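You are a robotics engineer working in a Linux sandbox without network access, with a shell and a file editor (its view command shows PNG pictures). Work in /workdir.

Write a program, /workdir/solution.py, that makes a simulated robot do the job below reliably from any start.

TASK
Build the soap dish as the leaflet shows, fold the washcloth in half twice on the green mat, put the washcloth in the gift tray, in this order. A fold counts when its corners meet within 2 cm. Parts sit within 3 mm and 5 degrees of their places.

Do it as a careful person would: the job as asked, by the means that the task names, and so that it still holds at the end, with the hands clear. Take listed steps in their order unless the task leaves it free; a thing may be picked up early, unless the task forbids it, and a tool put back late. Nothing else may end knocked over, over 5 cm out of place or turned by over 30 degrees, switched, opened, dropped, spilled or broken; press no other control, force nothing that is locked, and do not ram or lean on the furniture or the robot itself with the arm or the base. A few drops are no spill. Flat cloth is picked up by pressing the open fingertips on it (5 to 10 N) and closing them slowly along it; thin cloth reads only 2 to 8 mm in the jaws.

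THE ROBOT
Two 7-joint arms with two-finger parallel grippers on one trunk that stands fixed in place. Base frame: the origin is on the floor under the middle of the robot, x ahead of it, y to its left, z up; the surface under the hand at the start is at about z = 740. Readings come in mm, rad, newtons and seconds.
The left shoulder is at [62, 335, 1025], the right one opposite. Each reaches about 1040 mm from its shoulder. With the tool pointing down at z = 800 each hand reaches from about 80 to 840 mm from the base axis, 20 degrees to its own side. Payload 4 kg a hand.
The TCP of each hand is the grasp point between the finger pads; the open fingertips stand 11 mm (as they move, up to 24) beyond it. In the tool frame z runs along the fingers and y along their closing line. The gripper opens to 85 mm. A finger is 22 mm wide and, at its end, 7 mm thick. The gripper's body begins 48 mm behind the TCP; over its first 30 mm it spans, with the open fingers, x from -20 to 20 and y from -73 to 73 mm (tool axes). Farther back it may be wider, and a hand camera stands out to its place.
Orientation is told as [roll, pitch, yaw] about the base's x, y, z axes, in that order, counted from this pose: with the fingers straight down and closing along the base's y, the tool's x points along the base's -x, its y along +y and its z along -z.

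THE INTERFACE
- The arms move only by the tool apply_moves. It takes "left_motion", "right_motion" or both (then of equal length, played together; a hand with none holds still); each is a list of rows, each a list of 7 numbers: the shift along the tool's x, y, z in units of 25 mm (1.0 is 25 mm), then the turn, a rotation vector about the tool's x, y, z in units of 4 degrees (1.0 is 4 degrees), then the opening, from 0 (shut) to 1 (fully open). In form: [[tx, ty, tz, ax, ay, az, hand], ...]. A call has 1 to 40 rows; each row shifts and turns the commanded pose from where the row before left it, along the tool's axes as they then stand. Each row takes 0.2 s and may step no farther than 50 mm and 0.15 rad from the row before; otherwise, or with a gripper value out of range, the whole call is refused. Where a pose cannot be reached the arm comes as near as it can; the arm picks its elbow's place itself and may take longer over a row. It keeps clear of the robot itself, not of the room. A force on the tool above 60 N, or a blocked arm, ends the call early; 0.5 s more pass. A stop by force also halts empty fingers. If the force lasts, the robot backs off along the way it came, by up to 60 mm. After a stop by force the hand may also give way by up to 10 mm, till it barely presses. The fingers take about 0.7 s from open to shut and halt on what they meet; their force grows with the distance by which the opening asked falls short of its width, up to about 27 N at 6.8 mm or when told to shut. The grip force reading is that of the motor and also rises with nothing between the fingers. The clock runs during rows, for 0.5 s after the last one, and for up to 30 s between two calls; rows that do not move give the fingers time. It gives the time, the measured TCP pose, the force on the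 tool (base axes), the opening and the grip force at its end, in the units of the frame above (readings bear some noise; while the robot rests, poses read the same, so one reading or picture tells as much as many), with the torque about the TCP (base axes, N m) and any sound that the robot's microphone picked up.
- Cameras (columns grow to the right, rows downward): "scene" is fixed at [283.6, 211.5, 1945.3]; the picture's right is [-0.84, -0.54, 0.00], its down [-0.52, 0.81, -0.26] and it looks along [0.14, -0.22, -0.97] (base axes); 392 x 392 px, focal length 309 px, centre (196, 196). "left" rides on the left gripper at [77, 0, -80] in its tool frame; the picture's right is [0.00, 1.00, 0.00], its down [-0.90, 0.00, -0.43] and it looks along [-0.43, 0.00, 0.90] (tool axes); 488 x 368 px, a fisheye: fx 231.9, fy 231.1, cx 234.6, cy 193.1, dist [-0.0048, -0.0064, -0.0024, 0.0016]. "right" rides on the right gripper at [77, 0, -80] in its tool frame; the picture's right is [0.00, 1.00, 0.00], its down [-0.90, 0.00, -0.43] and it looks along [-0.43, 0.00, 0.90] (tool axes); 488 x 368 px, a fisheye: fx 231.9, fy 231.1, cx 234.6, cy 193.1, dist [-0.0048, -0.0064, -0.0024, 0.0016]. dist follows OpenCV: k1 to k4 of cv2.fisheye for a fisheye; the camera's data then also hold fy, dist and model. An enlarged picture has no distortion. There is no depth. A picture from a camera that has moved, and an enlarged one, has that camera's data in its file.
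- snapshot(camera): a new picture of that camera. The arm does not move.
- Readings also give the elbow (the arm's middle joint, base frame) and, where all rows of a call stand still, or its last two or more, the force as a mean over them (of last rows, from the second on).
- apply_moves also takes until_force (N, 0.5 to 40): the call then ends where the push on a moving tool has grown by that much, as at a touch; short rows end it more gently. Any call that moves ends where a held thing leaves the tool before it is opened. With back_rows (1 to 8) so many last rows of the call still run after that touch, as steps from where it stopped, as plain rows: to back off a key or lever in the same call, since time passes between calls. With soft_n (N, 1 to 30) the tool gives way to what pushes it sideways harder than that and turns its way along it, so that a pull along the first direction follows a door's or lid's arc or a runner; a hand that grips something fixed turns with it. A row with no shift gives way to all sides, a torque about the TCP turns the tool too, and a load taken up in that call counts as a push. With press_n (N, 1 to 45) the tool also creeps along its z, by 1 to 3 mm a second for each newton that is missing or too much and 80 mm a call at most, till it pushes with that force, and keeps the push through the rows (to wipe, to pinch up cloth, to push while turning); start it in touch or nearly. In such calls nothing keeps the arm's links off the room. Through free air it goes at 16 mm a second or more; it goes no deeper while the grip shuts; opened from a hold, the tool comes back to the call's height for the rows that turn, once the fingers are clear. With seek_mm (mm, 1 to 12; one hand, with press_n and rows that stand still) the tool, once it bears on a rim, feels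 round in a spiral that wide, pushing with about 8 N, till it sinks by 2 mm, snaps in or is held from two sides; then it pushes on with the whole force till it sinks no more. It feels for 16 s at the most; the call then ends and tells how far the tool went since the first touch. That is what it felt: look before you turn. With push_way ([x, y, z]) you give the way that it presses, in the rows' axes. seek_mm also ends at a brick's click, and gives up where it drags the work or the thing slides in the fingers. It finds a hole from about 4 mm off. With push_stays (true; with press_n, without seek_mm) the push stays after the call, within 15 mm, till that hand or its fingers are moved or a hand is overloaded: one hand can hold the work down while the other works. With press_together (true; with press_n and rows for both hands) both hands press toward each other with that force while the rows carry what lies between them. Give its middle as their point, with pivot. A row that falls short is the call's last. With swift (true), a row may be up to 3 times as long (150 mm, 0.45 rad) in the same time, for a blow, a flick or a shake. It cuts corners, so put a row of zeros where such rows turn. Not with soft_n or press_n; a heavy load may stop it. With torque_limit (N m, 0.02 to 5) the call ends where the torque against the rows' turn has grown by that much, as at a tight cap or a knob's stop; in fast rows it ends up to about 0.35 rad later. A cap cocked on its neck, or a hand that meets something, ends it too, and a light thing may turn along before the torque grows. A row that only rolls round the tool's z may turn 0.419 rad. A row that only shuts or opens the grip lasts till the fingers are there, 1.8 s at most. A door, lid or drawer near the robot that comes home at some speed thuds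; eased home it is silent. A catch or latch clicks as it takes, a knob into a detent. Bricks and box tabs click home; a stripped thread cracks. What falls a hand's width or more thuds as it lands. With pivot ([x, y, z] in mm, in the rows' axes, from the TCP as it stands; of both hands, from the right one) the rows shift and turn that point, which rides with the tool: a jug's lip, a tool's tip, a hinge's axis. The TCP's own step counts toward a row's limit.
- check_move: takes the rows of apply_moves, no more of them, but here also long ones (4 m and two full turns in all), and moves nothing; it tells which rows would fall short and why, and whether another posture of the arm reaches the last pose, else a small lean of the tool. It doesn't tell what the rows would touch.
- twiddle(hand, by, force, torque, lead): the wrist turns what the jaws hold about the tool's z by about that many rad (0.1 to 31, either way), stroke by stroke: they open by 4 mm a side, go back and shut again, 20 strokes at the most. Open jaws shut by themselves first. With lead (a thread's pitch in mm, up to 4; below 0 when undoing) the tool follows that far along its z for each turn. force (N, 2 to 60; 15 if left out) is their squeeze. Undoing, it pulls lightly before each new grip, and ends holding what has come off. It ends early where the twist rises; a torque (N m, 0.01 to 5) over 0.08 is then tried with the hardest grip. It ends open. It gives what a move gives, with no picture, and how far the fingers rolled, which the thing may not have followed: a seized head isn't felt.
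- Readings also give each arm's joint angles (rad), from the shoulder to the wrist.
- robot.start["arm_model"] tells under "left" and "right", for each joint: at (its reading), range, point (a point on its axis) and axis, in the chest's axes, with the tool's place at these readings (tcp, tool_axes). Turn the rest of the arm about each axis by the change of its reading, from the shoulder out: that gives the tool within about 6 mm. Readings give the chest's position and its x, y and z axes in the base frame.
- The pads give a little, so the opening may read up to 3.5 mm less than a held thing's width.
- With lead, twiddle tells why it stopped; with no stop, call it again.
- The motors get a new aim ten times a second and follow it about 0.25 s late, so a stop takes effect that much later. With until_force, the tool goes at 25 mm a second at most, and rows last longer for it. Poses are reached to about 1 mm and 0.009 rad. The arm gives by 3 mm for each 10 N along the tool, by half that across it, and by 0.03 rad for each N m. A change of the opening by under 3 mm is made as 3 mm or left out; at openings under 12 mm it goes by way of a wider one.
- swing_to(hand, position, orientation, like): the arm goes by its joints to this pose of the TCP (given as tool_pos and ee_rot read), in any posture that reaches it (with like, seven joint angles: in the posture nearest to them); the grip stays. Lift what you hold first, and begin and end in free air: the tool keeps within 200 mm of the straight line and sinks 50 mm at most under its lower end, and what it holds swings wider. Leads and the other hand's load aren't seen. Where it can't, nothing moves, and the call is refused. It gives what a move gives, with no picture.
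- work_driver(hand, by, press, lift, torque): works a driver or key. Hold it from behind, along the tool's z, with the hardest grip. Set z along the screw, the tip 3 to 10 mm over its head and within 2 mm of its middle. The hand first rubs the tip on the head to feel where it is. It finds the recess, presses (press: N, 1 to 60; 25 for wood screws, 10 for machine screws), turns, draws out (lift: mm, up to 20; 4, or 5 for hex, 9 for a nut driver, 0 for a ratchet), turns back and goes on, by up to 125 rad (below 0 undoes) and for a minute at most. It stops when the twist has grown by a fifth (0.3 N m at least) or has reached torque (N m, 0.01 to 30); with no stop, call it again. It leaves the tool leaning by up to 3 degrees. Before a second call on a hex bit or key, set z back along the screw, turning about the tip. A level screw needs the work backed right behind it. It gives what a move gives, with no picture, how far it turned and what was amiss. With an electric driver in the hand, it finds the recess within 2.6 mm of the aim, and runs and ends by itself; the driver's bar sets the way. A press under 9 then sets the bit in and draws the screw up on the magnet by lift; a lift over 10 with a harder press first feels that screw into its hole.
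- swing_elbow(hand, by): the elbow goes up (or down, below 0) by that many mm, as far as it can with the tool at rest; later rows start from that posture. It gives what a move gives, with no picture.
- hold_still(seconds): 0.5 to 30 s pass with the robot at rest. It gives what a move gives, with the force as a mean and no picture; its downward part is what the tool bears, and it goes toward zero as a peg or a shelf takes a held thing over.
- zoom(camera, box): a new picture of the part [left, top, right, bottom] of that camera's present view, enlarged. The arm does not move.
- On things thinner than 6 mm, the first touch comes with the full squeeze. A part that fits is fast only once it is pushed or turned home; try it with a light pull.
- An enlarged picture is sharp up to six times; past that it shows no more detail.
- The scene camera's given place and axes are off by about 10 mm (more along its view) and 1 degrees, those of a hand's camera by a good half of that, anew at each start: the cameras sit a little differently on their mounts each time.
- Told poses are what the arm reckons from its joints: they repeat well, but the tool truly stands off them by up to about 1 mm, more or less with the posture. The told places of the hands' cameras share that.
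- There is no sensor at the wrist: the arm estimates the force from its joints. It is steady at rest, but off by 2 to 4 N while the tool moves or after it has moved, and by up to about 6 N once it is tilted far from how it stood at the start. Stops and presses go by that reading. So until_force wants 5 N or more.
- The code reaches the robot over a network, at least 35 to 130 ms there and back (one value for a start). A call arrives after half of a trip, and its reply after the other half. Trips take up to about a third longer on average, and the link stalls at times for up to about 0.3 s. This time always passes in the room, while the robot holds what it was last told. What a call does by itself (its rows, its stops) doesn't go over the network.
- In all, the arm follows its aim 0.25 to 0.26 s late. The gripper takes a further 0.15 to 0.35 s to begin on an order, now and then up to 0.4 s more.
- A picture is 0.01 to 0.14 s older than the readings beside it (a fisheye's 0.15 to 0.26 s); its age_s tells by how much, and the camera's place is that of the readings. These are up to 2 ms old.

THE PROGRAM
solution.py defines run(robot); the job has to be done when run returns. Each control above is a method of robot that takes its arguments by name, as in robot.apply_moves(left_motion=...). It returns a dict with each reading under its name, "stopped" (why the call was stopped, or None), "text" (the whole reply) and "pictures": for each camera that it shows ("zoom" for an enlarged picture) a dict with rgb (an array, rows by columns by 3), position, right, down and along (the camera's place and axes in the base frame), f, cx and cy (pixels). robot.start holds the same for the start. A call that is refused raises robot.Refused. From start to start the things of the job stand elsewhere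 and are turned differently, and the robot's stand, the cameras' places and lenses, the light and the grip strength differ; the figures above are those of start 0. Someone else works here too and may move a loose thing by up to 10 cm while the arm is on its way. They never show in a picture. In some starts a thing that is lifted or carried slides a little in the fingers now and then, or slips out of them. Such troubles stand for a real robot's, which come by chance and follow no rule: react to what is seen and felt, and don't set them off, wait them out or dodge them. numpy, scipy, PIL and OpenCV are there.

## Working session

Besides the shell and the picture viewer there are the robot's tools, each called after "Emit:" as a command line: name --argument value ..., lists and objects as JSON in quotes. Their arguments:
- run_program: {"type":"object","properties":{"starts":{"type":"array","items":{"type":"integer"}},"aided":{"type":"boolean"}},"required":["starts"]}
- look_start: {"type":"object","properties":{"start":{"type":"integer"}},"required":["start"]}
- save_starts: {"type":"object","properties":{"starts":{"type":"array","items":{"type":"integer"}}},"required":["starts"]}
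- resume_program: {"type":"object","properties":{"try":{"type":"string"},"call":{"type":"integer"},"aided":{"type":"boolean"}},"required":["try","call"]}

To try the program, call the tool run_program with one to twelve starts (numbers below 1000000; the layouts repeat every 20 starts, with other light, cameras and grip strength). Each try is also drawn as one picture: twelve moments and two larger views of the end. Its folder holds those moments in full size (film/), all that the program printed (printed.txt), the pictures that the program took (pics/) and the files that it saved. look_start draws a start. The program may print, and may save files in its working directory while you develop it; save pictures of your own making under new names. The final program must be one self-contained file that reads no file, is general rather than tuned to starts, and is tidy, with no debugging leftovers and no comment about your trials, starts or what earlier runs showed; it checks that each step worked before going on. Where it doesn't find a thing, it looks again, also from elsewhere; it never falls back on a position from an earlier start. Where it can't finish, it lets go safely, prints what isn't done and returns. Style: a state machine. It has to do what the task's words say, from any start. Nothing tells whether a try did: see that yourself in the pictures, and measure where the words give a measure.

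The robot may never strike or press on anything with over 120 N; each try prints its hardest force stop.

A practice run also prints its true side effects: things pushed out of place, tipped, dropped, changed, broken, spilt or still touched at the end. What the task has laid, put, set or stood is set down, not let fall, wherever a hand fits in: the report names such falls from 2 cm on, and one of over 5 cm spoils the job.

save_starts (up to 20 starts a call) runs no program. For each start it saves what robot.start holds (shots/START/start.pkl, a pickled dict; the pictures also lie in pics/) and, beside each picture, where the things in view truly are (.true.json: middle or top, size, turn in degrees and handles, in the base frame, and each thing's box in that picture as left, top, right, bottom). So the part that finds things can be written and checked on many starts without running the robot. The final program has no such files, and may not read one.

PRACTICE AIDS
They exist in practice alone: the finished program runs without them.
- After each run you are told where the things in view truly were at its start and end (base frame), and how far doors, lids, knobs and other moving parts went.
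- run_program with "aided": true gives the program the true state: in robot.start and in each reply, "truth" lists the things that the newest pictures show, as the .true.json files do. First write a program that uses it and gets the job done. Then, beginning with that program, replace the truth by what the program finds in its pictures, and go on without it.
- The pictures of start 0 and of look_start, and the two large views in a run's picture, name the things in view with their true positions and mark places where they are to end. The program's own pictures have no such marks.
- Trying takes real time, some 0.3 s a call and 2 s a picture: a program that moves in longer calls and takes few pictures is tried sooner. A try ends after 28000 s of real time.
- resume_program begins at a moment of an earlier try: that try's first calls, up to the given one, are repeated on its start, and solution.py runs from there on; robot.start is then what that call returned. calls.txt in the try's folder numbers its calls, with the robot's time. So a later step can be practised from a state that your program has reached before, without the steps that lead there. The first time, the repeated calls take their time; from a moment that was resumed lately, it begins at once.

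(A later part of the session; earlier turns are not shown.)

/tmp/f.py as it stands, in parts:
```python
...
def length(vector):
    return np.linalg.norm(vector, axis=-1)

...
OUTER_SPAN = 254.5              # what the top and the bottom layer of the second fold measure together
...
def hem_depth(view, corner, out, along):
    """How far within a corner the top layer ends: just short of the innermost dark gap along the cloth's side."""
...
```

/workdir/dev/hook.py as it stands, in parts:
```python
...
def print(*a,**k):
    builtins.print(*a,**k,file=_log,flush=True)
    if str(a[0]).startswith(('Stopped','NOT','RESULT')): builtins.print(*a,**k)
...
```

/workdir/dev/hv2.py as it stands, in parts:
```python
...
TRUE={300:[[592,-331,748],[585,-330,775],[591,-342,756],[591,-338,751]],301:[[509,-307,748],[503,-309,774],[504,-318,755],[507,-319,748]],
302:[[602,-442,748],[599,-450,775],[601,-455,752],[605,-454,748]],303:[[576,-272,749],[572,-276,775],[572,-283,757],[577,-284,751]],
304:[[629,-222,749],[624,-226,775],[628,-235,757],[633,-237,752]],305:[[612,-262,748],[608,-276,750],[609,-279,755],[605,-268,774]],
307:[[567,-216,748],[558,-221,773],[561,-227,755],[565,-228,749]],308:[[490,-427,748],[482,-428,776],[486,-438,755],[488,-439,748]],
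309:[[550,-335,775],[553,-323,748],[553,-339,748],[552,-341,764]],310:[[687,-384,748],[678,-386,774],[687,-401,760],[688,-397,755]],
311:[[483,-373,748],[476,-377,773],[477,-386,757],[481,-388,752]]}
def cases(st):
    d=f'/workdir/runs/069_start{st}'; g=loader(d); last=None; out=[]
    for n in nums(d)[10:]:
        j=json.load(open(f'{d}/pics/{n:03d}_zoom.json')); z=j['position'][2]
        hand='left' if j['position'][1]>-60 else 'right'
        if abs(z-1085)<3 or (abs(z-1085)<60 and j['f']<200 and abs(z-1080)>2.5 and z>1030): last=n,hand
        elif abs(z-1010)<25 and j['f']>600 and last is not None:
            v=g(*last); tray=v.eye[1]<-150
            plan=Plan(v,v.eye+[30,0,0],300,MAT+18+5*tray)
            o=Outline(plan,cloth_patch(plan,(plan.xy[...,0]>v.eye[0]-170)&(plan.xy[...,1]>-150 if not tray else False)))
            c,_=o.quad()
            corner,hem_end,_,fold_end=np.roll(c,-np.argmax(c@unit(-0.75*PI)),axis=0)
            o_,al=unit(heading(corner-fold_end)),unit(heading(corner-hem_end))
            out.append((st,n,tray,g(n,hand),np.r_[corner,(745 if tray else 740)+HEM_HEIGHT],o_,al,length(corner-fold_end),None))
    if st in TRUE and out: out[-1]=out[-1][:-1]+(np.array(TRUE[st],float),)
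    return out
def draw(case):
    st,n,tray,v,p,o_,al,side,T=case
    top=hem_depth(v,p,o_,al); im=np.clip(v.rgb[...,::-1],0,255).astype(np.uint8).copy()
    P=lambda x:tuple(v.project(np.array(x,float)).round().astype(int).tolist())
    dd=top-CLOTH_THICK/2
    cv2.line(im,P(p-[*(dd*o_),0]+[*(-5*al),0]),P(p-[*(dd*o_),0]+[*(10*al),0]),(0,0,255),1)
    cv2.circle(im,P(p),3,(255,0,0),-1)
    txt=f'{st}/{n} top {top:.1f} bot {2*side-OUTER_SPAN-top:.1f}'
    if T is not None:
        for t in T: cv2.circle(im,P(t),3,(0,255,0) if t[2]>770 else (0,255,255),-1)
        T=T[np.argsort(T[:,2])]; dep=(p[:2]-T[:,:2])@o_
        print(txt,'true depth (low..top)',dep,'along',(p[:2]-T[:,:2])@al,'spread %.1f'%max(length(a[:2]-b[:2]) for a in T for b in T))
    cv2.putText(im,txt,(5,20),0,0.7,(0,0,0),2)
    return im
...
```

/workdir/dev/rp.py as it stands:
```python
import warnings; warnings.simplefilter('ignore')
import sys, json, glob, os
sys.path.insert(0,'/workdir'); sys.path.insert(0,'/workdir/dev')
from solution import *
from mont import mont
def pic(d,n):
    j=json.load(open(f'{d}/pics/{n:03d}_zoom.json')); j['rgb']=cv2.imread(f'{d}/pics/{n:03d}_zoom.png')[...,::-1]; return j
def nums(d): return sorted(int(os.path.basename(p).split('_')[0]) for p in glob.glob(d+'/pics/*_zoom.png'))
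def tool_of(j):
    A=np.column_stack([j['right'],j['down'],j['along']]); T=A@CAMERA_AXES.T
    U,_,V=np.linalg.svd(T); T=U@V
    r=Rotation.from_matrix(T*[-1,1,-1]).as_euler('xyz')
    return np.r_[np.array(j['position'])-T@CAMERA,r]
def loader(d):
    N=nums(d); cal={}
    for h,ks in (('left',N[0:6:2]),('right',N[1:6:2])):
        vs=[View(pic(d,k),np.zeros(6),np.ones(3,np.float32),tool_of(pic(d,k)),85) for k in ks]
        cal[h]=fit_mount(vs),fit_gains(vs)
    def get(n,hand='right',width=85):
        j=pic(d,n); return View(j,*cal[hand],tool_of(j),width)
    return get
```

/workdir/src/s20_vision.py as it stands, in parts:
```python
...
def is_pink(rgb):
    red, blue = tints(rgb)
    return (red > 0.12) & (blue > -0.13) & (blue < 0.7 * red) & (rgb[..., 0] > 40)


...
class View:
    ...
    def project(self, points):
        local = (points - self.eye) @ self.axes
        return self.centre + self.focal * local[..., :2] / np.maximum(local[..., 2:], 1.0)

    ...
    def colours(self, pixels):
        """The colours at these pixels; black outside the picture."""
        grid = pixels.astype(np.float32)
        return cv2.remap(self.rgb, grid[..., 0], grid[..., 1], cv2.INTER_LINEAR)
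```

View /workdir/v/a.png

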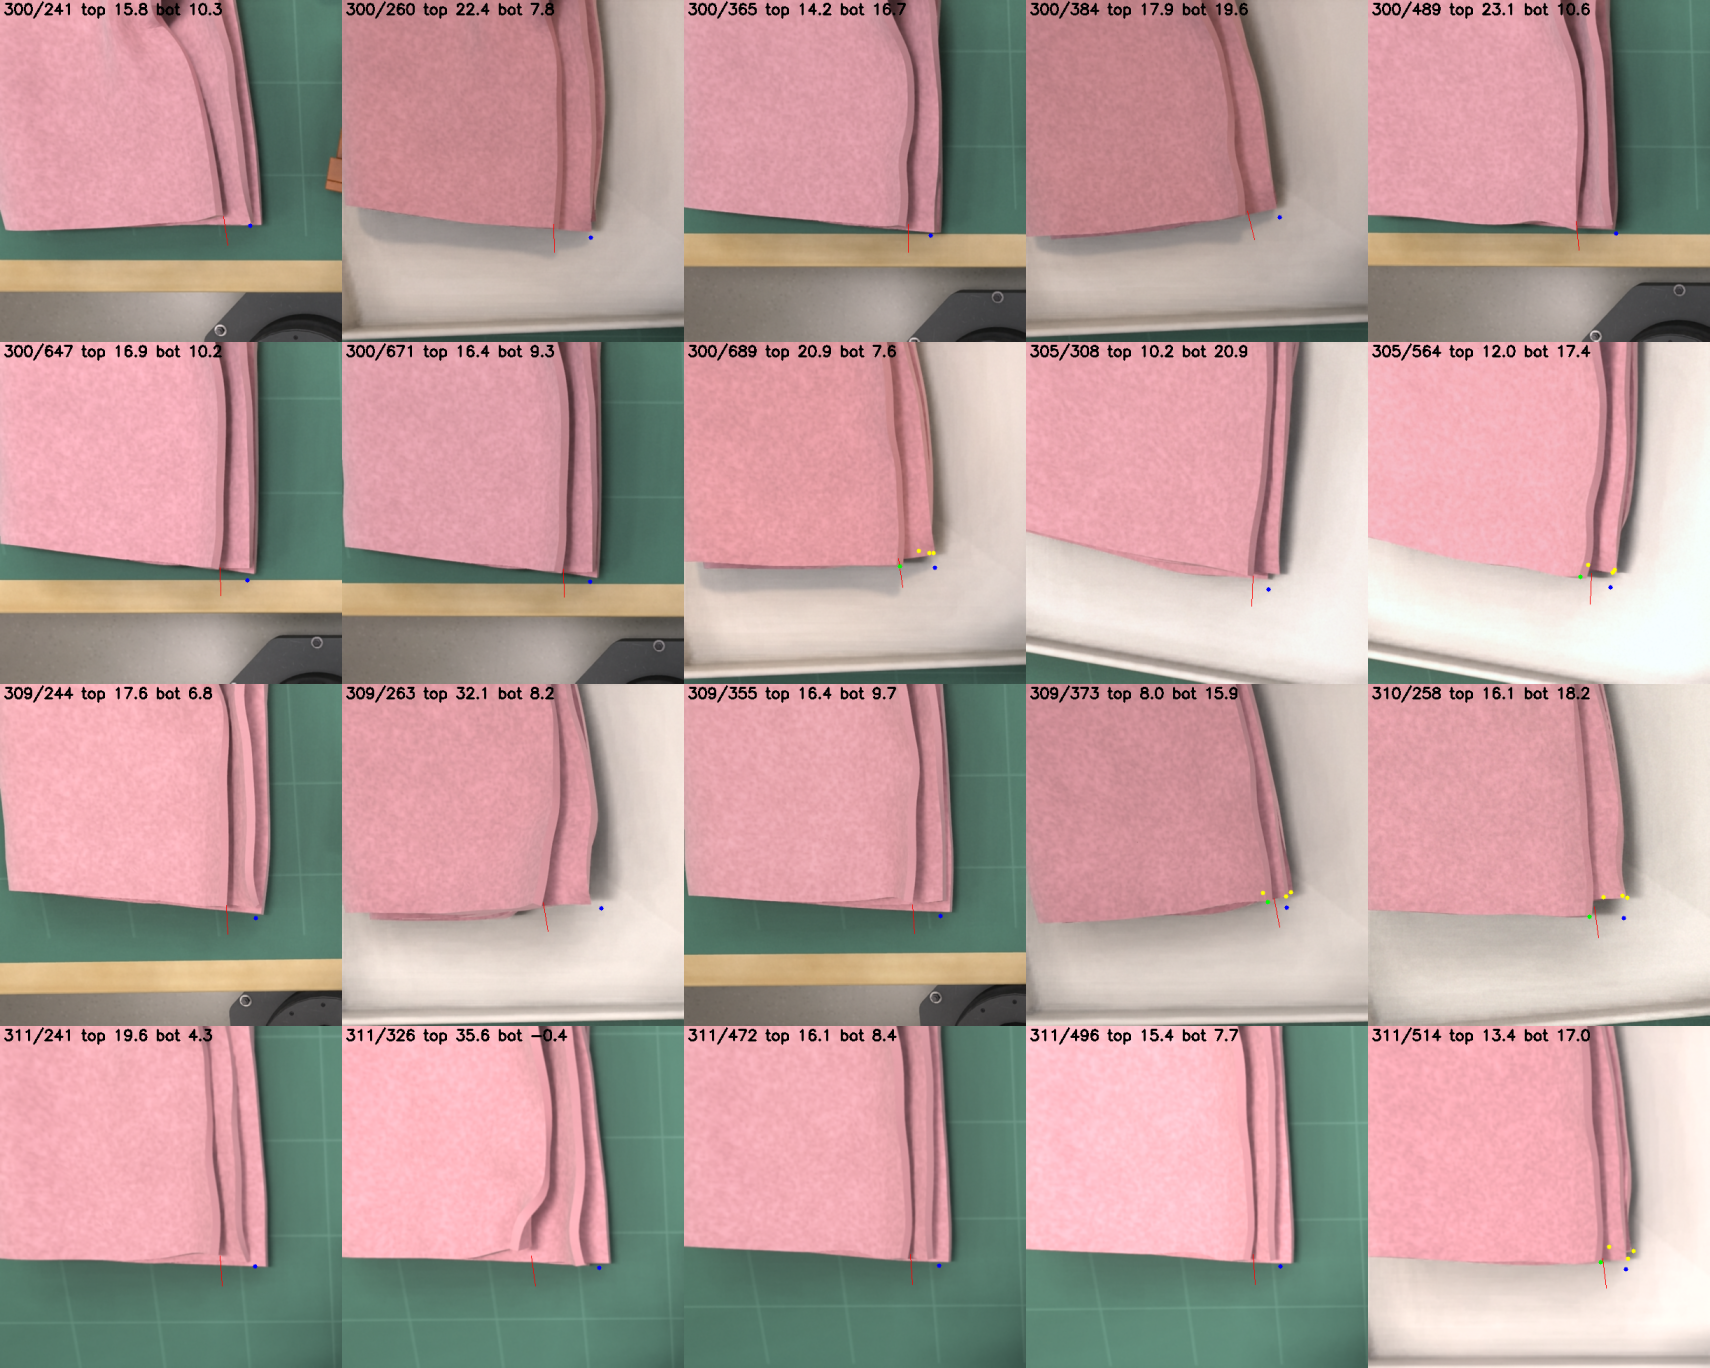

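```bash
cd /workdir; sed -i 's/length(corner-fold_end),None))/length(corner-fold_end),o,None))/; s/st,n,tray,v,p,o_,al,side,T=case/st,n,tray,v,p,o_,al,side,o,T=case/' dev/hv2.py; cat > /tmp/a.py <<'EOF'
import sys; sys.path.insert(0,'/workdir/dev')
from hv2 import *
C=sum((cases(s) for s in TRUE),[])
for st,n,tray,v,p,o_,al,side,o,T in C:
    top=hem_depth(v,p,o_,al)
    rel=o.points-p[:2]; rims=[(rel@o_)[rel@al>-k].max() for k in (12,20,30)]
    # rim in the close view
    depths=np.arange(-15,30,0.25); runs=np.arange(-24,-12)
    pts=p[:2]-depths[None,:,None]*o_+runs[:,None,None]*al
    col=v.colours(v.project(np.dstack([pts,np.full(pts.shape[:2],p[2]-20)])))
    close=depths[np.argmax(is_pink(col).mean(0)>0.5)]
    s=f'{st}/{n} {"tray" if tray else "mat "} top {top:5.1f} bot {2*side-OUTER_SPAN-top:5.1f} rim {np.round(rims,1)} close {close:5.1f}'
    if T is not None:
        T=T[np.argsort(T[:,2])]; dep=(p[:2]-T[:,:2])@o_
        s+=f' | true outermost {dep.min():.1f} top {dep[3]:.1f} topspread {length(T[:,:2]-T[3,:2]).max():.1f} botspread {length(T[:,:2]-T[0,:2]).max():.1f}'
    print(s)
EOF
python3 /tmp/a.py
```

```text
300/241 mat  top  15.8 bot  10.3 rim [-0.4 -0.1  0.3] close  -1.5
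300/260 tray top  22.4 bot   7.8 rim [-2.3 -1.2 -1.1] close   0.5
300/365 mat  top  14.2 bot  16.7 rim [-0.6 -0.6 -0.1] close   0.2
300/384 tray top  17.9 bot  19.6 rim [-3.1 -2.1 -1.1] close   0.0
300/489 mat  top  23.1 bot  10.6 rim [-1.3 -1.3 -0.8] close   4.2
300/647 mat  top  16.9 bot  10.2 rim [-1.6 -1.1 -1. ] close   1.0
300/671 mat  top  16.4 bot   9.3 rim [-1.7 -1.3 -1. ] close   0.5
300/689 tray top  20.9 bot   7.6 rim [-2.5 -1.1 -0.9] close   0.0 | true outermost 5.7 top 17.8 topspread 13.4 botspread 11.0
301/259 mat  top  15.9 bot   7.8 rim [-0.6 -0.4 -0.1] close  -1.8
301/278 tray top  14.4 bot  16.5 rim [-2.5 -2.2 -0.9] close   1.8 | true outermost 4.0 top 12.9 topspread 10.8 botspread 12.2
302/240 mat  top  13.4 bot   7.7 rim [-1.  -0.7 -0.4] close  -1.0
302/259 tray top  13.7 bot   7.8 rim [-2.4 -1.4 -0.9] close   3.0 | true outermost 5.5 top 10.5 topspread 8.5 botspread 13.0
303/259 mat  top  12.7 bot   7.9 rim [-0.7 -0.7  0. ] close  -0.8
303/278 tray top  11.4 bot   6.7 rim [-2.2 -1.4 -0.3] close   1.8 | true outermost 2.2 top 10.0 topspread 9.4 botspread 12.0
304/240 mat  top  17.2 bot   9.9 rim [-0.8 -0.2  0.5] close  -2.8
304/260 tray top  13.7 bot  15.7 rim [-3.1 -3.1 -1.9] close   2.5 | true outermost 3.2 top 13.5 topspread 14.2 botspread 15.5
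305/289 mat  top  11.7 bot  16.7 rim [-0.3 -0.2 -0.2] close  -0.5
305/308 tray top  10.2 bot  20.9 rim [-1.8 -1.  -1. ] close   2.2
305/546 mat  top  11.8 bot  13.0 rim [-0.7 -0.2  0.1] close  -2.8
305/564 tray top  12.0 bot  17.4 rim [-2.9 -1.6 -1. ] close   3.5 | true outermost 5.0 top 15.1 topspread 11.7 botspread 17.3
307/247 mat  top  12.4 bot   5.8 rim [-0.3 -0.3 -0.1] close  -0.5
307/266 tray top  10.7 bot  11.9 rim [-2.3 -1.9 -1.6] close   2.2 | true outermost 3.5 top 9.7 topspread 10.3 botspread 12.5
308/239 mat  top  14.7 bot   8.5 rim [-0.3  0.3  0.3] close  -2.0
308/258 tray top  16.1 bot  13.5 rim [-3.2 -2.2 -1.4] close   1.5 | true outermost 6.0 top 16.4 topspread 12.5 botspread 12.2
309/244 mat  top  17.6 bot   6.8 rim [-1.5 -0.9 -0.8] close  -0.5
309/263 tray top  32.1 bot   8.2 rim [-1.8 -0.3 -0. ] close   9.8
309/355 mat  top  16.4 bot   9.7 rim [-1.1 -0.6 -0.2] close  -1.5
309/373 tray top   8.0 bot  15.9 rim [-0.9 -0.4 -0.4] close   0.2 | true outermost 2.3 top 8.5 topspread 12.4 botspread 18.0
310/239 mat  top  14.2 bot   9.2 rim [-0.9 -0.1 -0.1] close  -0.2
310/258 tray top  16.1 bot  18.2 rim [-3.4 -2.4 -1.7] close   3.8 | true outermost 1.8 top 16.6 topspread 17.5 botspread 17.0
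311/241 mat  top  19.6 bot   4.3 rim [-0.2  0.   0.5] close  -1.5
311/326 mat  top  35.6 bot  -0.4 rim [-0.6 -0.6 -0.6] close  -0.8
311/472 mat  top  16.1 bot   8.4 rim [-0.1  0.1  0.1] close  -1.2
311/496 mat  top  15.4 bot   7.7 rim [-0.2 -0.2 -0.2] close  -2.0
311/514 tray top  13.4 bot  17.0 rim [-2.5 -1.8 -1.8] close   2.5 | true outermost 2.0 top 12.8 topspread 12.1 botspread 15.1
```

Emit:
run_program --starts '[312,313,314,315,316,317,318,319,320,324,326,330]'

```text
start 312: the program ran to its end; ended at 417 s after 234 calls; force stops 0; side effects: none; picture: runs/070_start312/film.png
truly, at the start (base frame, mm): soap dish frame middle [420.0, -295.0, 748.0], turned -84.0 degrees; wooden slat middle [740.0, -215.0, 754.0], turned 95.0 degrees; wooden slat middle [702.0, -218.0, 754.0], turned 95.0 degrees; wooden slat middle [664.0, -221.0, 754.0], turned 95.0 degrees; wooden slat middle [626.0, -225.0, 754.0], turned 95.0 degrees; wooden slat middle [588.0, -228.0, 754.0], turned 95.0 degrees; wooden slat middle [551.0, -231.0, 754.0], turned 95.0 degrees; violet soap bar middle [653.0, -316.0, 757.0], turned -175.0 degrees; washcloth middle [608.0, 115.0, 761.0], its own corners [[644.0, 52.0, 743.0], [566.0, 126.0, 743.0], [558.0, 240.0, 747.0], [733.0, 107.0, 745.0]], 40% lying open; green mat top [734.0, -180.0, 740.0], turned 90.0 degrees; gift tray top [649.0, -269.0, 745.0], turned -175.0 degrees; gift tray middle [649.0, -269.0, 752.0], turned -175.0 degrees
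truly, at the end (base frame, mm): soap dish frame middle [421.0, -294.0, 748.0], turned -84.0 degrees; wooden slat middle [414.0, -230.0, 759.0], turned 6.0 degrees; wooden slat middle [416.0, -256.0, 759.0], turned 6.0 degrees; wooden slat middle [422.0, -307.0, 759.0], turned 6.0 degrees; wooden slat middle [419.0, -281.0, 759.0], turned 6.0 degrees; wooden slat middle [428.0, -359.0, 759.0], turned 6.0 degrees; wooden slat middle [425.0, -333.0, 759.0], turned -174.0 degrees; violet soap bar middle [421.0, -293.0, 780.0], turned -84.0 degrees; washcloth middle [679.0, -248.0, 757.0], its own corners [[626.0, -303.0, 748.0], [618.0, -306.0, 774.0], [622.0, -315.0, 756.0], [625.0, -316.0, 748.0]], 27% lying open; green mat top [734.0, -180.0, 740.0], turned 90.0 degrees; gift tray top [649.0, -269.0, 745.0], turned -175.0 degrees; gift tray middle [649.0, -269.0, 752.0], turned -175.0 degrees
Done: build the soap dish
Done: fold the washcloth twice
Done: put the washcloth in the tray

start 313: the program ran to its end; ended at 385 s after 226 calls; force stops 0; side effects: none; picture: runs/070_start313/film.png
truly, at the start (base frame, mm): soap dish frame middle [374.0, -292.0, 748.0], turned -117.0 degrees; wooden slat middle [528.0, -210.0, 754.0], turned -180.0 degrees; wooden slat middle [528.0, -248.0, 754.0], turned -180.0 degrees; wooden slat middle [528.0, -286.0, 754.0], turned -180.0 degrees; wooden slat middle [528.0, -324.0, 754.0], turned -180.0 degrees; wooden slat middle [528.0, -362.0, 754.0], turned -180.0 degrees; wooden slat middle [528.0, -400.0, 754.0], turned -180.0 degrees; violet soap bar middle [621.0, -305.0, 757.0], turned -90.0 degrees; washcloth middle [547.0, 229.0, 761.0], its own corners [[601.0, 184.0, 743.0], [501.0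, 229.0, 743.0], [453.0, 320.0, 750.0], [668.0, 263.0, 745.0]], 39% lying open; green mat top [684.0, -80.0, 740.0], turned 90.0 degrees; gift tray top [574.0, -305.0, 745.0], turned -90.0 degrees; gift tray middle [574.0, -305.0, 752.0], turned -90.0 degrees
truly, at the end (base frame, mm): soap dish frame middle [373.0, -294.0, 748.0], turned -117.0 degrees; wooden slat middle [380.0, -282.0, 759.0], turned 152.0 degrees; wooden slat middle [403.0, -236.0, 759.0], turned 153.0 degrees; wooden slat middle [344.0, -352.0, 759.0], turned 153.0 degrees; wooden slat middle [356.0, -328.0, 759.0], turned 153.0 degrees; wooden slat middle [367.0, -305.0, 759.0], turned 152.0 degrees; wooden slat middle [391.0, -260.0, 759.0], turned 153.0 degrees; violet soap bar middle [374.0, -293.0, 780.0], turned -118.0 degrees; washcloth middle [591.0, -276.0, 756.0], its own corners [[531.0, -325.0, 749.0], [523.0, -321.0, 774.0], [530.0, -340.0, 758.0], [527.0, -334.0, 750.0]], 27% lying open; green mat top [684.0, -80.0, 740.0], turned 90.0 degrees; gift tray top [574.0, -305.0, 745.0], turned -90.0 degrees; gift tray middle [574.0, -305.0, 752.0], turned -90.0 degrees; wing nut middle [611.0, -650.0, 758.0], turned -180.0 degrees
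Done: build the soap dish
Done: fold the washcloth twice
Done: put the washcloth in the tray

start 314: the program ran to its end; ended at 409 s after 237 calls; force stops 0; side effects: none; picture: runs/070_start314/film.png
truly, at the start (base frame, mm): soap dish frame middle [377.0, -307.0, 748.0], turned 67.0 degrees; wooden slat middle [667.0, -502.0, 754.0], turned 11.0 degrees; wooden slat middle [660.0, -465.0, 754.0], turned 11.0 degrees; wooden slat middle [653.0, -427.0, 754.0], turned 11.0 degrees; wooden slat middle [646.0, -390.0, 754.0], turned 11.0 degrees; wooden slat middle [639.0, -353.0, 754.0], turned 11.0 degrees; wooden slat middle [632.0, -315.0, 754.0], turned 11.0 degrees; violet soap bar middle [558.0, -426.0, 757.0], turned 101.0 degrees; washcloth middle [492.0, 148.0, 760.0], its own corners [[525.0, 85.0, 743.0], [447.0, 159.0, 743.0], [440.0, 275.0, 748.0], [615.0, 151.0, 745.0]], 41% lying open; green mat top [684.0, -180.0, 740.0], turned 90.0 degrees; gift tray top [604.0, -417.0, 745.0], turned 101.0 degrees; gift tray middle [604.0, -417.0, 752.0], turned 101.0 degrees
truly, at the end (base frame, mm): soap dish frame middle [377.0, -304.0, 748.0], turned 67.0 degrees; wooden slat middle [392.0, -268.0, 759.0], turned -23.0 degrees; wooden slat middle [382.0, -292.0, 759.0], turned -23.0 degrees; wooden slat middle [352.0, -364.0, 759.0], turned -23.0 degrees; wooden slat middle [362.0, -340.0, 759.0], turned -23.0 degrees; wooden slat middle [372.0, -315.0, 759.0], turned -23.0 degrees; wooden slat middle [403.0, -244.0, 759.0], turned -23.0 degrees; violet soap bar middle [378.0, -303.0, 780.0], turned -113.0 degrees; washcloth middle [622.0, -386.0, 757.0], its own corners [[570.0, -442.0, 748.0], [559.0, -442.0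, 775.0], [564.0, -450.0, 757.0], [569.0, -454.0, 748.0]], 26% lying open; green mat top [684.0, -180.0, 740.0], turned 90.0 degrees; gift tray top [604.0, -417.0, 745.0], turned 101.0 degrees; gift tray middle [604.0, -417.0, 752.0], turned 101.0 degrees
Done: build the soap dish
Done: fold the washcloth twice
Done: put the washcloth in the tray

start 315: the program ran to its end; ended at 366 s after 228 calls; force stops 0; side effects: none; picture: runs/070_start315/film.png
truly, at the start (base frame, mm): soap dish frame middle [370.0, -263.0, 748.0], turned -112.0 degrees; wooden slat middle [526.0, -215.0, 754.0], turned 178.0 degrees; wooden slat middle [525.0, -253.0, 754.0], turned 178.0 degrees; wooden slat middle [524.0, -291.0, 754.0], turned 178.0 degrees; wooden slat middle [522.0, -329.0, 754.0], turned 178.0 degrees; wooden slat middle [521.0, -367.0, 754.0], turned 178.0 degrees; wooden slat middle [520.0, -405.0, 754.0], turned 178.0 degrees; violet soap bar middle [616.0, -313.0, 757.0], turned -92.0 degrees; washcloth middle [486.0, 221.0, 760.0], its own corners [[506.0, 152.0, 743.0], [423.0, 248.0, 744.0], [451.0, 346.0, 743.0], [595.0, 173.0, 744.0]], 38% lying open; green mat top [684.0, -80.0, 740.0], turned 90.0 degrees; gift tray top [569.0, -312.0, 745.0], turned -92.0 degrees; gift tray middle [569.0, -312.0, 752.0], turned -92.0 degrees
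truly, at the end (base frame, mm): soap dish frame middle [370.0, -264.0, 748.0], turned -112.0 degrees; wooden slat middle [365.0, -276.0, 759.0], turned 158.0 degrees; wooden slat middle [384.0, -228.0, 759.0], turned 158.0 degrees; wooden slat middle [375.0, -253.0, 759.0], turned 158.0 degrees; wooden slat middle [393.0, -204.0, 759.0], turned 158.0 degrees; wooden slat middle [355.0, -301.0, 759.0], turned 158.0 degrees; wooden slat middle [346.0, -324.0, 759.0], turned 158.0 degrees; violet soap bar middle [370.0, -263.0, 780.0], turned -112.0 degrees; washcloth middle [589.0, -282.0, 757.0], its own corners [[529.0, -329.0, 748.0], [522.0, -334.0, 774.0], [522.0, -340.0, 755.0], [528.0, -342.0, 751.0]], 27% lying open; green mat top [684.0, -80.0, 740.0], turned 90.0 degrees; gift tray top [569.0, -312.0, 745.0], turned -92.0 degrees; gift tray middle [569.0, -312.0, 752.0], turned -92.0 degrees; wing nut middle [611.0, -650.0, 758.0], turned -180.0 degrees
Done: build the soap dish
Done: fold the washcloth twice
Done: put the washcloth in the tray

start 316: the program ran to its end; ended at 377 s after 228 calls; force stops 0; side effects: none; picture: runs/070_start316/film.png
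truly, at the start (base frame, mm): soap dish frame middle [487.0, -182.0, 748.0], turned -77.0 degrees; wooden slat middle [629.0, -168.0, 754.0], turned -178.0 degrees; wooden slat middle [630.0, -206.0, 754.0], turned -178.0 degrees; wooden slat middle [631.0, -244.0, 754.0], turned -178.0 degrees; wooden slat middle [633.0, -282.0, 754.0], turned -178.0 degrees; wooden slat middle [634.0, -320.0, 754.0], turned -178.0 degrees; wooden slat middle [636.0, -358.0, 754.0], turned -178.0 degrees; violet soap bar middle [725.0, -259.0, 757.0], turned -88.0 degrees; washcloth middle [637.0, 291.0, 759.0], its own corners [[693.0, 246.0, 743.0], [592.0, 281.0, 743.0], [544.0, 391.0, 748.0], [760.0, 331.0, 745.0]], 43% lying open; green mat top [784.0, -30.0, 740.0], turned 90.0 degrees; gift tray top [678.0, -261.0, 745.0], turned -88.0 degrees; gift tray middle [678.0, -261.0, 752.0], turned -88.0 degrees
truly, at the end (base frame, mm): soap dish frame middle [486.0, -181.0, 748.0], turned -78.0 degrees; wooden slat middle [477.0, -143.0, 759.0], turned -168.0 degrees; wooden slat middle [471.0, -118.0, 759.0], turned -168.0 degrees; wooden slat middle [499.0, -244.0, 759.0], turned -167.0 degrees; wooden slat middle [493.0, -219.0, 759.0], turned -167.0 degrees; wooden slat middle [483.0, -168.0, 759.0], turned -168.0 degrees; wooden slat middle [488.0, -194.0, 759.0], turned -168.0 degrees; violet soap bar middle [486.0, -180.0, 780.0], turned -78.0 degrees; washcloth middle [689.0, -232.0, 757.0], its own corners [[633.0, -286.0, 748.0], [632.0, -292.0, 776.0], [634.0, -299.0, 755.0], [635.0, -296.0, 750.0]], 27% lying open; green mat top [784.0, -30.0, 740.0], turned 90.0 degrees; gift tray top [678.0, -261.0, 745.0], turned -88.0 degrees
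Done: build the soap dish
Done: fold the washcloth twice
Done: put the washcloth in the tray

start 317: the program ran to its end; ended at 393 s after 243 calls; force stops 0; side effects: none; picture: runs/070_start317/film.png
truly, at the start (base frame, mm): soap dish frame middle [482.0, -249.0, 748.0], turned -85.0 degrees; wooden slat middle [645.0, -165.0, 754.0], turned 178.0 degrees; wooden slat middle [644.0, -203.0, 754.0], turned 178.0 degrees; wooden slat middle [642.0, -241.0, 754.0], turned 178.0 degrees; wooden slat middle [640.0, -279.0, 754.0], turned 178.0 degrees; wooden slat middle [639.0, -317.0, 754.0], turned 178.0 degrees; wooden slat middle [637.0, -355.0, 754.0], turned 178.0 degrees; violet soap bar middle [734.0, -263.0, 757.0], turned -92.0 degrees; washcloth middle [647.0, 306.0, 759.0], its own corners [[665.0, 233.0, 743.0], [591.0, 329.0, 743.0], [610.0, 424.0, 744.0], [752.0, 248.0, 744.0]], 37% lying open; green mat top [784.0, -30.0, 740.0], turned 90.0 degrees; gift tray top [687.0, -262.0, 745.0], turned -92.0 degrees; gift tray middle [687.0, -262.0, 752.0], turned -92.0 degrees
truly, at the end (base frame, mm): soap dish frame middle [481.0, -249.0, 748.0], turned -85.0 degrees; wooden slat middle [481.0, -236.0, 759.0], turned -175.0 degrees; wooden slat middle [482.0, -263.0, 759.0], turned -175.0 degrees; wooden slat middle [475.0, -184.0, 759.0], turned -174.0 degrees; wooden slat middle [478.0, -210.0, 759.0], turned -175.0 degrees; wooden slat middle [488.0, -314.0, 759.0], turned -175.0 degrees; wooden slat middle [485.0, -288.0, 759.0], turned -174.0 degrees; violet soap bar middle [481.0, -249.0, 780.0], turned -84.0 degrees; washcloth middle [707.0, -233.0, 758.0], its own corners [[661.0, -277.0, 759.0], [637.0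, -273.0, 775.0], [643.0, -291.0, 761.0], [646.0, -289.0, 756.0]], 27% lying open; green mat top [784.0, -30.0, 740.0], turned 90.0 degrees; gift tray top [687.0, -262.0, 745.0], turned -92.0 degrees
Done: build the soap dish
Done: fold the washcloth twice
Done: put the washcloth in the tray

start 318: the program ran to its end; ended at 385 s after 227 calls; force stops 0; side effects: none; picture: runs/070_start318/film.png
truly, at the start (base frame, mm): soap dish frame middle [416.0, -390.0, 748.0], turned -91.0 degrees; wooden slat middle [538.0, -267.0, 754.0], turned -179.0 degrees; wooden slat middle [538.0, -305.0, 754.0], turned -179.0 degrees; wooden slat middle [538.0, -343.0, 754.0], turned -179.0 degrees; wooden slat middle [539.0, -381.0, 754.0], turned -179.0 degrees; wooden slat middle [539.0, -419.0, 754.0], turned -179.0 degrees; wooden slat middle [540.0, -457.0, 754.0], turned -179.0 degrees; violet soap bar middle [632.0, -361.0, 757.0], turned -89.0 degrees; washcloth middle [536.0, 154.0, 760.0], its own corners [[582.0, 102.0, 743.0], [490.0, 160.0, 743.0], [465.0, 269.0, 751.0], [663.0, 158.0, 744.0]], 41% lying open; green mat top [684.0, -130.0, 740.0], turned 90.0 degrees; gift tray top [585.0, -362.0, 745.0], turned -89.0 degrees; gift tray middle [585.0, -362.0, 752.0], turned -89.0 degrees; leaflet middle [833.0, -90.0, 873.0], turned -87.0 degrees; wing nut middle [611.0, -700.0, 758.0], turned 180.0 degrees
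truly, at the end (base frame, mm): soap dish frame middle [417.0, -387.0, 748.0], turned -92.0 degrees; wooden slat middle [419.0, -323.0, 759.0], turned 178.0 degrees; wooden slat middle [416.0, -452.0, 759.0], turned 178.0 degrees; wooden slat middle [416.0, -426.0, 759.0], turned 178.0 degrees; wooden slat middle [416.0, -400.0, 759.0], turned 178.0 degrees; wooden slat middle [418.0, -348.0, 759.0], turned 178.0 degrees; wooden slat middle [418.0, -375.0, 759.0], turned 178.0 degrees; violet soap bar middle [418.0, -389.0, 780.0], turned -92.0 degrees; washcloth middle [602.0, -331.0, 757.0], its own corners [[546.0, -380.0, 748.0], [537.0, -386.0, 774.0], [542.0, -393.0, 753.0], [546.0, -392.0, 748.0]], 26% lying open; green mat top [684.0, -130.0, 740.0], turned 90.0 degrees; gift tray top [585.0, -362.0, 745.0], turned -89.0 degrees; gift tray middle [585.0, -362.0, 752.0], turned -89.0 degrees
Done: build the soap dish
Done: fold the washcloth twice
Done: put the washcloth in the tray

start 319: the program ran to its end; ended at 372 s after 228 calls; force stops 0; side effects: none; picture: runs/070_start319/film.png
truly, at the start (base frame, mm): soap dish frame middle [478.0, -205.0, 748.0], turned 85.0 degrees; wooden slat middle [644.0, -160.0, 754.0], turned 179.0 degrees; wooden slat middle [643.0, -198.0, 754.0], turned 179.0 degrees; wooden slat middle [643.0, -236.0, 754.0], turned 179.0 degrees; wooden slat middle [642.0, -274.0, 754.0], turned 179.0 degrees; wooden slat middle [641.0, -312.0, 754.0], turned 179.0 degrees; wooden slat middle [641.0, -350.0, 754.0], turned 179.0 degrees; violet soap bar middle [735.0, -256.0, 757.0], turned -91.0 degrees; washcloth middle [668.0, 274.0, 760.0], its own corners [[707.0, 214.0, 743.0], [625.0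, 284.0, 743.0], [612.0, 399.0, 751.0], [791.0, 275.0, 745.0]], 40% lying open; green mat top [784.0, -30.0, 740.0], turned 90.0 degrees; gift tray top [688.0, -256.0, 745.0], turned -91.0 degrees; gift tray middle [688.0, -256.0, 752.0], turned -91.0 degrees
truly, at the end (base frame, mm): soap dish frame middle [478.0, -205.0, 748.0], turned 85.0 degrees; wooden slat middle [473.0, -270.0, 759.0], turned 175.0 degrees; wooden slat middle [479.0, -192.0, 759.0], turned 175.0 degrees; wooden slat middle [481.0, -167.0, 759.0], turned 175.0 degrees; wooden slat middle [477.0, -218.0, 759.0], turned 175.0 degrees; wooden slat middle [475.0, -244.0, 759.0], turned 176.0 degrees; wooden slat middle [483.0, -141.0, 759.0], turned 176.0 degrees; violet soap bar middle [478.0, -204.0, 780.0], turned -95.0 degrees; washcloth middle [703.0, -228.0, 757.0], its own corners [[641.0, -279.0, 748.0], [641.0, -279.0, 775.0], [642.0, -290.0, 756.0], [644.0, -287.0, 751.0]], 27% lying open; green mat top [784.0, -30.0, 740.0], turned 90.0 degrees; gift tray top [688.0, -256.0, 745.0], turned -91.0 degrees
Done: build the soap dish
Done: fold the washcloth twice
Done: put the washcloth in the tray

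start 320: the program ran to its end; ended at 1294 s after 612 calls; force stops 0; side effects: none; picture: runs/070_start320/film.png
truly, at the start (base frame, mm): soap dish frame middle [432.0, -258.0, 748.0], turned -102.0 degrees; wooden slat middle [583.0, -214.0, 754.0], turned -177.0 degrees; wooden slat middle [585.0, -252.0, 754.0], turned -177.0 degrees; wooden slat middle [587.0, -290.0, 754.0], turned -177.0 degrees; wooden slat middle [589.0, -328.0, 754.0], turned -177.0 degrees; wooden slat middle [591.0, -366.0, 754.0], turned -177.0 degrees; wooden slat middle [592.0, -404.0, 754.0], turned -177.0 degrees; violet soap bar middle [681.0, -305.0, 757.0], turned -87.0 degrees; washcloth middle [547.0, 248.0, 758.0], its own corners [[599.0, 202.0, 743.0], [500.0, 245.0, 743.0], [451.0, 346.0, 752.0], [683.0, 275.0, 745.0]], 44% lying open; green mat top [734.0, -80.0, 740.0], turned 90.0 degrees; gift tray top [634.0, -307.0, 745.0], turned -87.0 degrees; gift tray middle [634.0, -307.0, 752.0], turned -87.0 degrees
truly, at the end (base frame, mm): soap dish frame middle [433.0, -256.0, 748.0], turned -102.0 degrees; wooden slat middle [426.0, -294.0, 759.0], turned 168.0 degrees; wooden slat middle [442.0, -217.0, 759.0], turned 168.0 degrees; wooden slat middle [431.0, -268.0, 759.0], turned 168.0 degrees; wooden slat middle [420.0, -319.0, 759.0], turned 168.0 degrees; wooden slat middle [447.0, -192.0, 759.0], turned 168.0 degrees; wooden slat middle [436.0, -243.0, 759.0], turned 168.0 degrees; violet soap bar middle [434.0, -255.0, 780.0], turned 78.0 degrees; washcloth middle [650.0, -280.0, 757.0], its own corners [[594.0, -334.0, 748.0], [594.0, -344.0, 749.0], [598.0, -347.0, 755.0], [587.0, -336.0, 774.0]], 27% lying open; green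 mat top [734.0, -80.0, 740.0], turned 90.0 degrees; gift tray top [634.0, -307.0, 745.0], turned -87.0 degrees; gift tray middle [634.0, -307.0, 752.0], turned -87.0 degrees
Done: build the soap dish
Done: fold the washcloth twice
Done: put the washcloth in the tray

start 324: the program ran to its end; ended at 1674 s after 764 calls; force stops 0; side effects: none; picture: runs/070_start324/film.png
truly, at the start (base frame, mm): soap dish frame middle [507.0, -84.0, 748.0], turned -89.0 degrees; wooden slat middle [628.0, -110.0, 754.0], turned 180.0 degrees; wooden slat middle [628.0, -148.0, 754.0], turned 180.0 degrees; wooden slat middle [628.0, -186.0, 754.0], turned 180.0 degrees; wooden slat middle [628.0, -224.0, 754.0], turned 180.0 degrees; wooden slat middle [628.0, -262.0, 754.0], turned 180.0 degrees; wooden slat middle [628.0, -300.0, 754.0], turned 180.0 degrees; violet soap bar middle [721.0, -205.0, 757.0], turned -90.0 degrees; washcloth middle [626.0, 342.0, 759.0], its own corners [[645.0, 273.0, 743.0], [563.0, 369.0, 744.0], [590.0, 465.0, 743.0], [735.0, 295.0, 744.0]], 37% lying open; green mat top [784.0, 20.0, 740.0], turned 90.0 degrees; gift tray top [674.0, -205.0, 745.0], turned -90.0 degrees; gift tray middle [674.0, -205.0, 752.0], turned -90.0 degrees
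truly, at the end (base frame, mm): soap dish frame middle [507.0, -84.0, 748.0], turned -90.0 degrees; wooden slat middle [508.0, -150.0, 759.0], turned -180.0 degrees; wooden slat middle [507.0, -71.0, 759.0], turned -180.0 degrees; wooden slat middle [508.0, -123.0, 759.0], turned -180.0 degrees; wooden slat middle [508.0, -97.0, 759.0], turned 180.0 degrees; wooden slat middle [507.0, -45.0, 759.0], turned -180.0 degrees; wooden slat middle [507.0, -19.0, 759.0], turned -180.0 degrees; violet soap bar middle [507.0, -83.0, 780.0], turned -90.0 degrees; washcloth middle [690.0, -176.0, 757.0], its own corners [[620.0, -224.0, 767.0], [629.0, -240.0, 755.0], [629.0, -236.0, 750.0], [626.0, -223.0, 748.0]], 27% lying open; green mat top [784.0, 20.0, 740.0], turned 90.0 degrees; gift tray top [674.0, -205.0, 745.0], turned -90.0 degrees
Done: build the soap dish
NOT done: fold the washcloth twice
Done: put the washcloth in the tray

start 326: the program ran to its end; ended at 374 s after 228 calls; force stops 0; side effects: none; picture: runs/070_start326/film.png
truly, at the start (base frame, mm): soap dish frame middle [440.0, -342.0, 748.0], turned -93.0 degrees; wooden slat middle [583.0, -227.0, 754.0], turned -167.0 degrees; wooden slat middle [592.0, -264.0, 754.0], turned -167.0 degrees; wooden slat middle [600.0, -301.0, 754.0], turned -167.0 degrees; wooden slat middle [608.0, -338.0, 754.0], turned -167.0 degrees; wooden slat middle [617.0, -376.0, 754.0], turned -167.0 degrees; wooden slat middle [625.0, -413.0, 754.0], turned -167.0 degrees; violet soap bar middle [695.0, -299.0, 757.0], turned -77.0 degrees; washcloth middle [556.0, 181.0, 759.0], its own corners [[615.0, 139.0, 743.0], [512.0, 170.0, 743.0], [454.0, 273.0, 747.0], [681.0, 227.0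, 745.0]], 44% lying open; green mat top [734.0, -130.0, 740.0], turned 90.0 degrees; gift tray top [649.0, -310.0, 745.0], turned -77.0 degrees; gift tray middle [649.0, -310.0, 752.0], turned -77.0 degrees
truly, at the end (base frame, mm): soap dish frame middle [440.0, -340.0, 748.0], turned -93.0 degrees; wooden slat middle [443.0, -301.0, 759.0], turned 177.0 degrees; wooden slat middle [440.0, -353.0, 759.0], turned 177.0 degrees; wooden slat middle [438.0, -405.0, 759.0], turned 177.0 degrees; wooden slat middle [439.0, -379.0, 759.0], turned 177.0 degrees; wooden slat middle [441.0, -327.0, 759.0], turned 177.0 degrees; wooden slat middle [444.0, -275.0, 759.0], turned 177.0 degrees; violet soap bar middle [441.0, -339.0, 780.0], turned 87.0 degrees; washcloth middle [661.0, -278.0, 757.0], its own corners [[615.0, -335.0, 748.0], [608.0, -342.0, 773.0], [610.0, -349.0, 757.0], [614.0, -350.0, 748.0]], 27% lying open; green mat top [734.0, -130.0, 740.0], turned 90.0 degrees; gift tray top [649.0, -310.0, 745.0], turned -77.0 degrees; gift tray middle [649.0, -310.0, 752.0], turned -77.0 degrees
Done: build the soap dish
Done: fold the washcloth twice
Done: put the washcloth in the tray

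start 330: the program ran to its end; ended at 870 s after 436 calls; force stops 0; side effects: none; picture: runs/070_start330/film.png
truly, at the start (base frame, mm): soap dish frame middle [537.0, -375.0, 748.0], turned -96.0 degrees; wooden slat middle [673.0, -272.0, 754.0], turned -175.0 degrees; wooden slat middle [676.0, -309.0, 754.0], turned -175.0 degrees; wooden slat middle [680.0, -347.0, 754.0], turned -175.0 degrees; wooden slat middle [683.0, -385.0, 754.0], turned -175.0 degrees; wooden slat middle [686.0, -423.0, 754.0], turned -175.0 degrees; wooden slat middle [689.0, -461.0, 754.0], turned -175.0 degrees; violet soap bar middle [774.0, -358.0, 757.0], turned -85.0 degrees; washcloth middle [702.0, 209.0, 760.0], its own corners [[723.0, 136.0, 743.0], [650.0, 234.0, 743.0], [668.0, 335.0, 743.0], [809.0, 149.0, 744.0]], 40% lying open; green mat top [834.0, -130.0, 740.0], turned 90.0 degrees; gift tray top [727.0, -362.0, 745.0], turned -85.0 degrees; gift tray middle [727.0, -362.0, 752.0], turned -85.0 degrees
truly, at the end (base frame, mm): soap dish frame middle [538.0, -373.0, 748.0], turned -96.0 degrees; wooden slat middle [537.0, -386.0, 759.0], turned 174.0 degrees; wooden slat middle [534.0, -412.0, 759.0], turned 174.0 degrees; wooden slat middle [531.0, -438.0, 759.0], turned 174.0 degrees; wooden slat middle [544.0, -308.0, 759.0], turned 174.0 degrees; wooden slat middle [539.0, -360.0, 759.0], turned 174.0 degrees; wooden slat middle [541.0, -334.0, 759.0], turned 174.0 degrees; violet soap bar middle [538.0, -373.0, 780.0], turned -96.0 degrees; washcloth middle [742.0, -334.0, 757.0], its own corners [[687.0, -406.0, 764.0], [690.0, -402.0, 755.0], [691.0, -389.0, 748.0], [679.0, -391.0, 771.0]], 28% lying open; green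 mat top [834.0, -130.0, 740.0], turned 90.0 degrees; gift tray top [727.0, -362.0, 745.0], turned -85.0 degrees
Done: build the soap dish
Done: fold the washcloth twice
Done: put the washcloth in the tray
```

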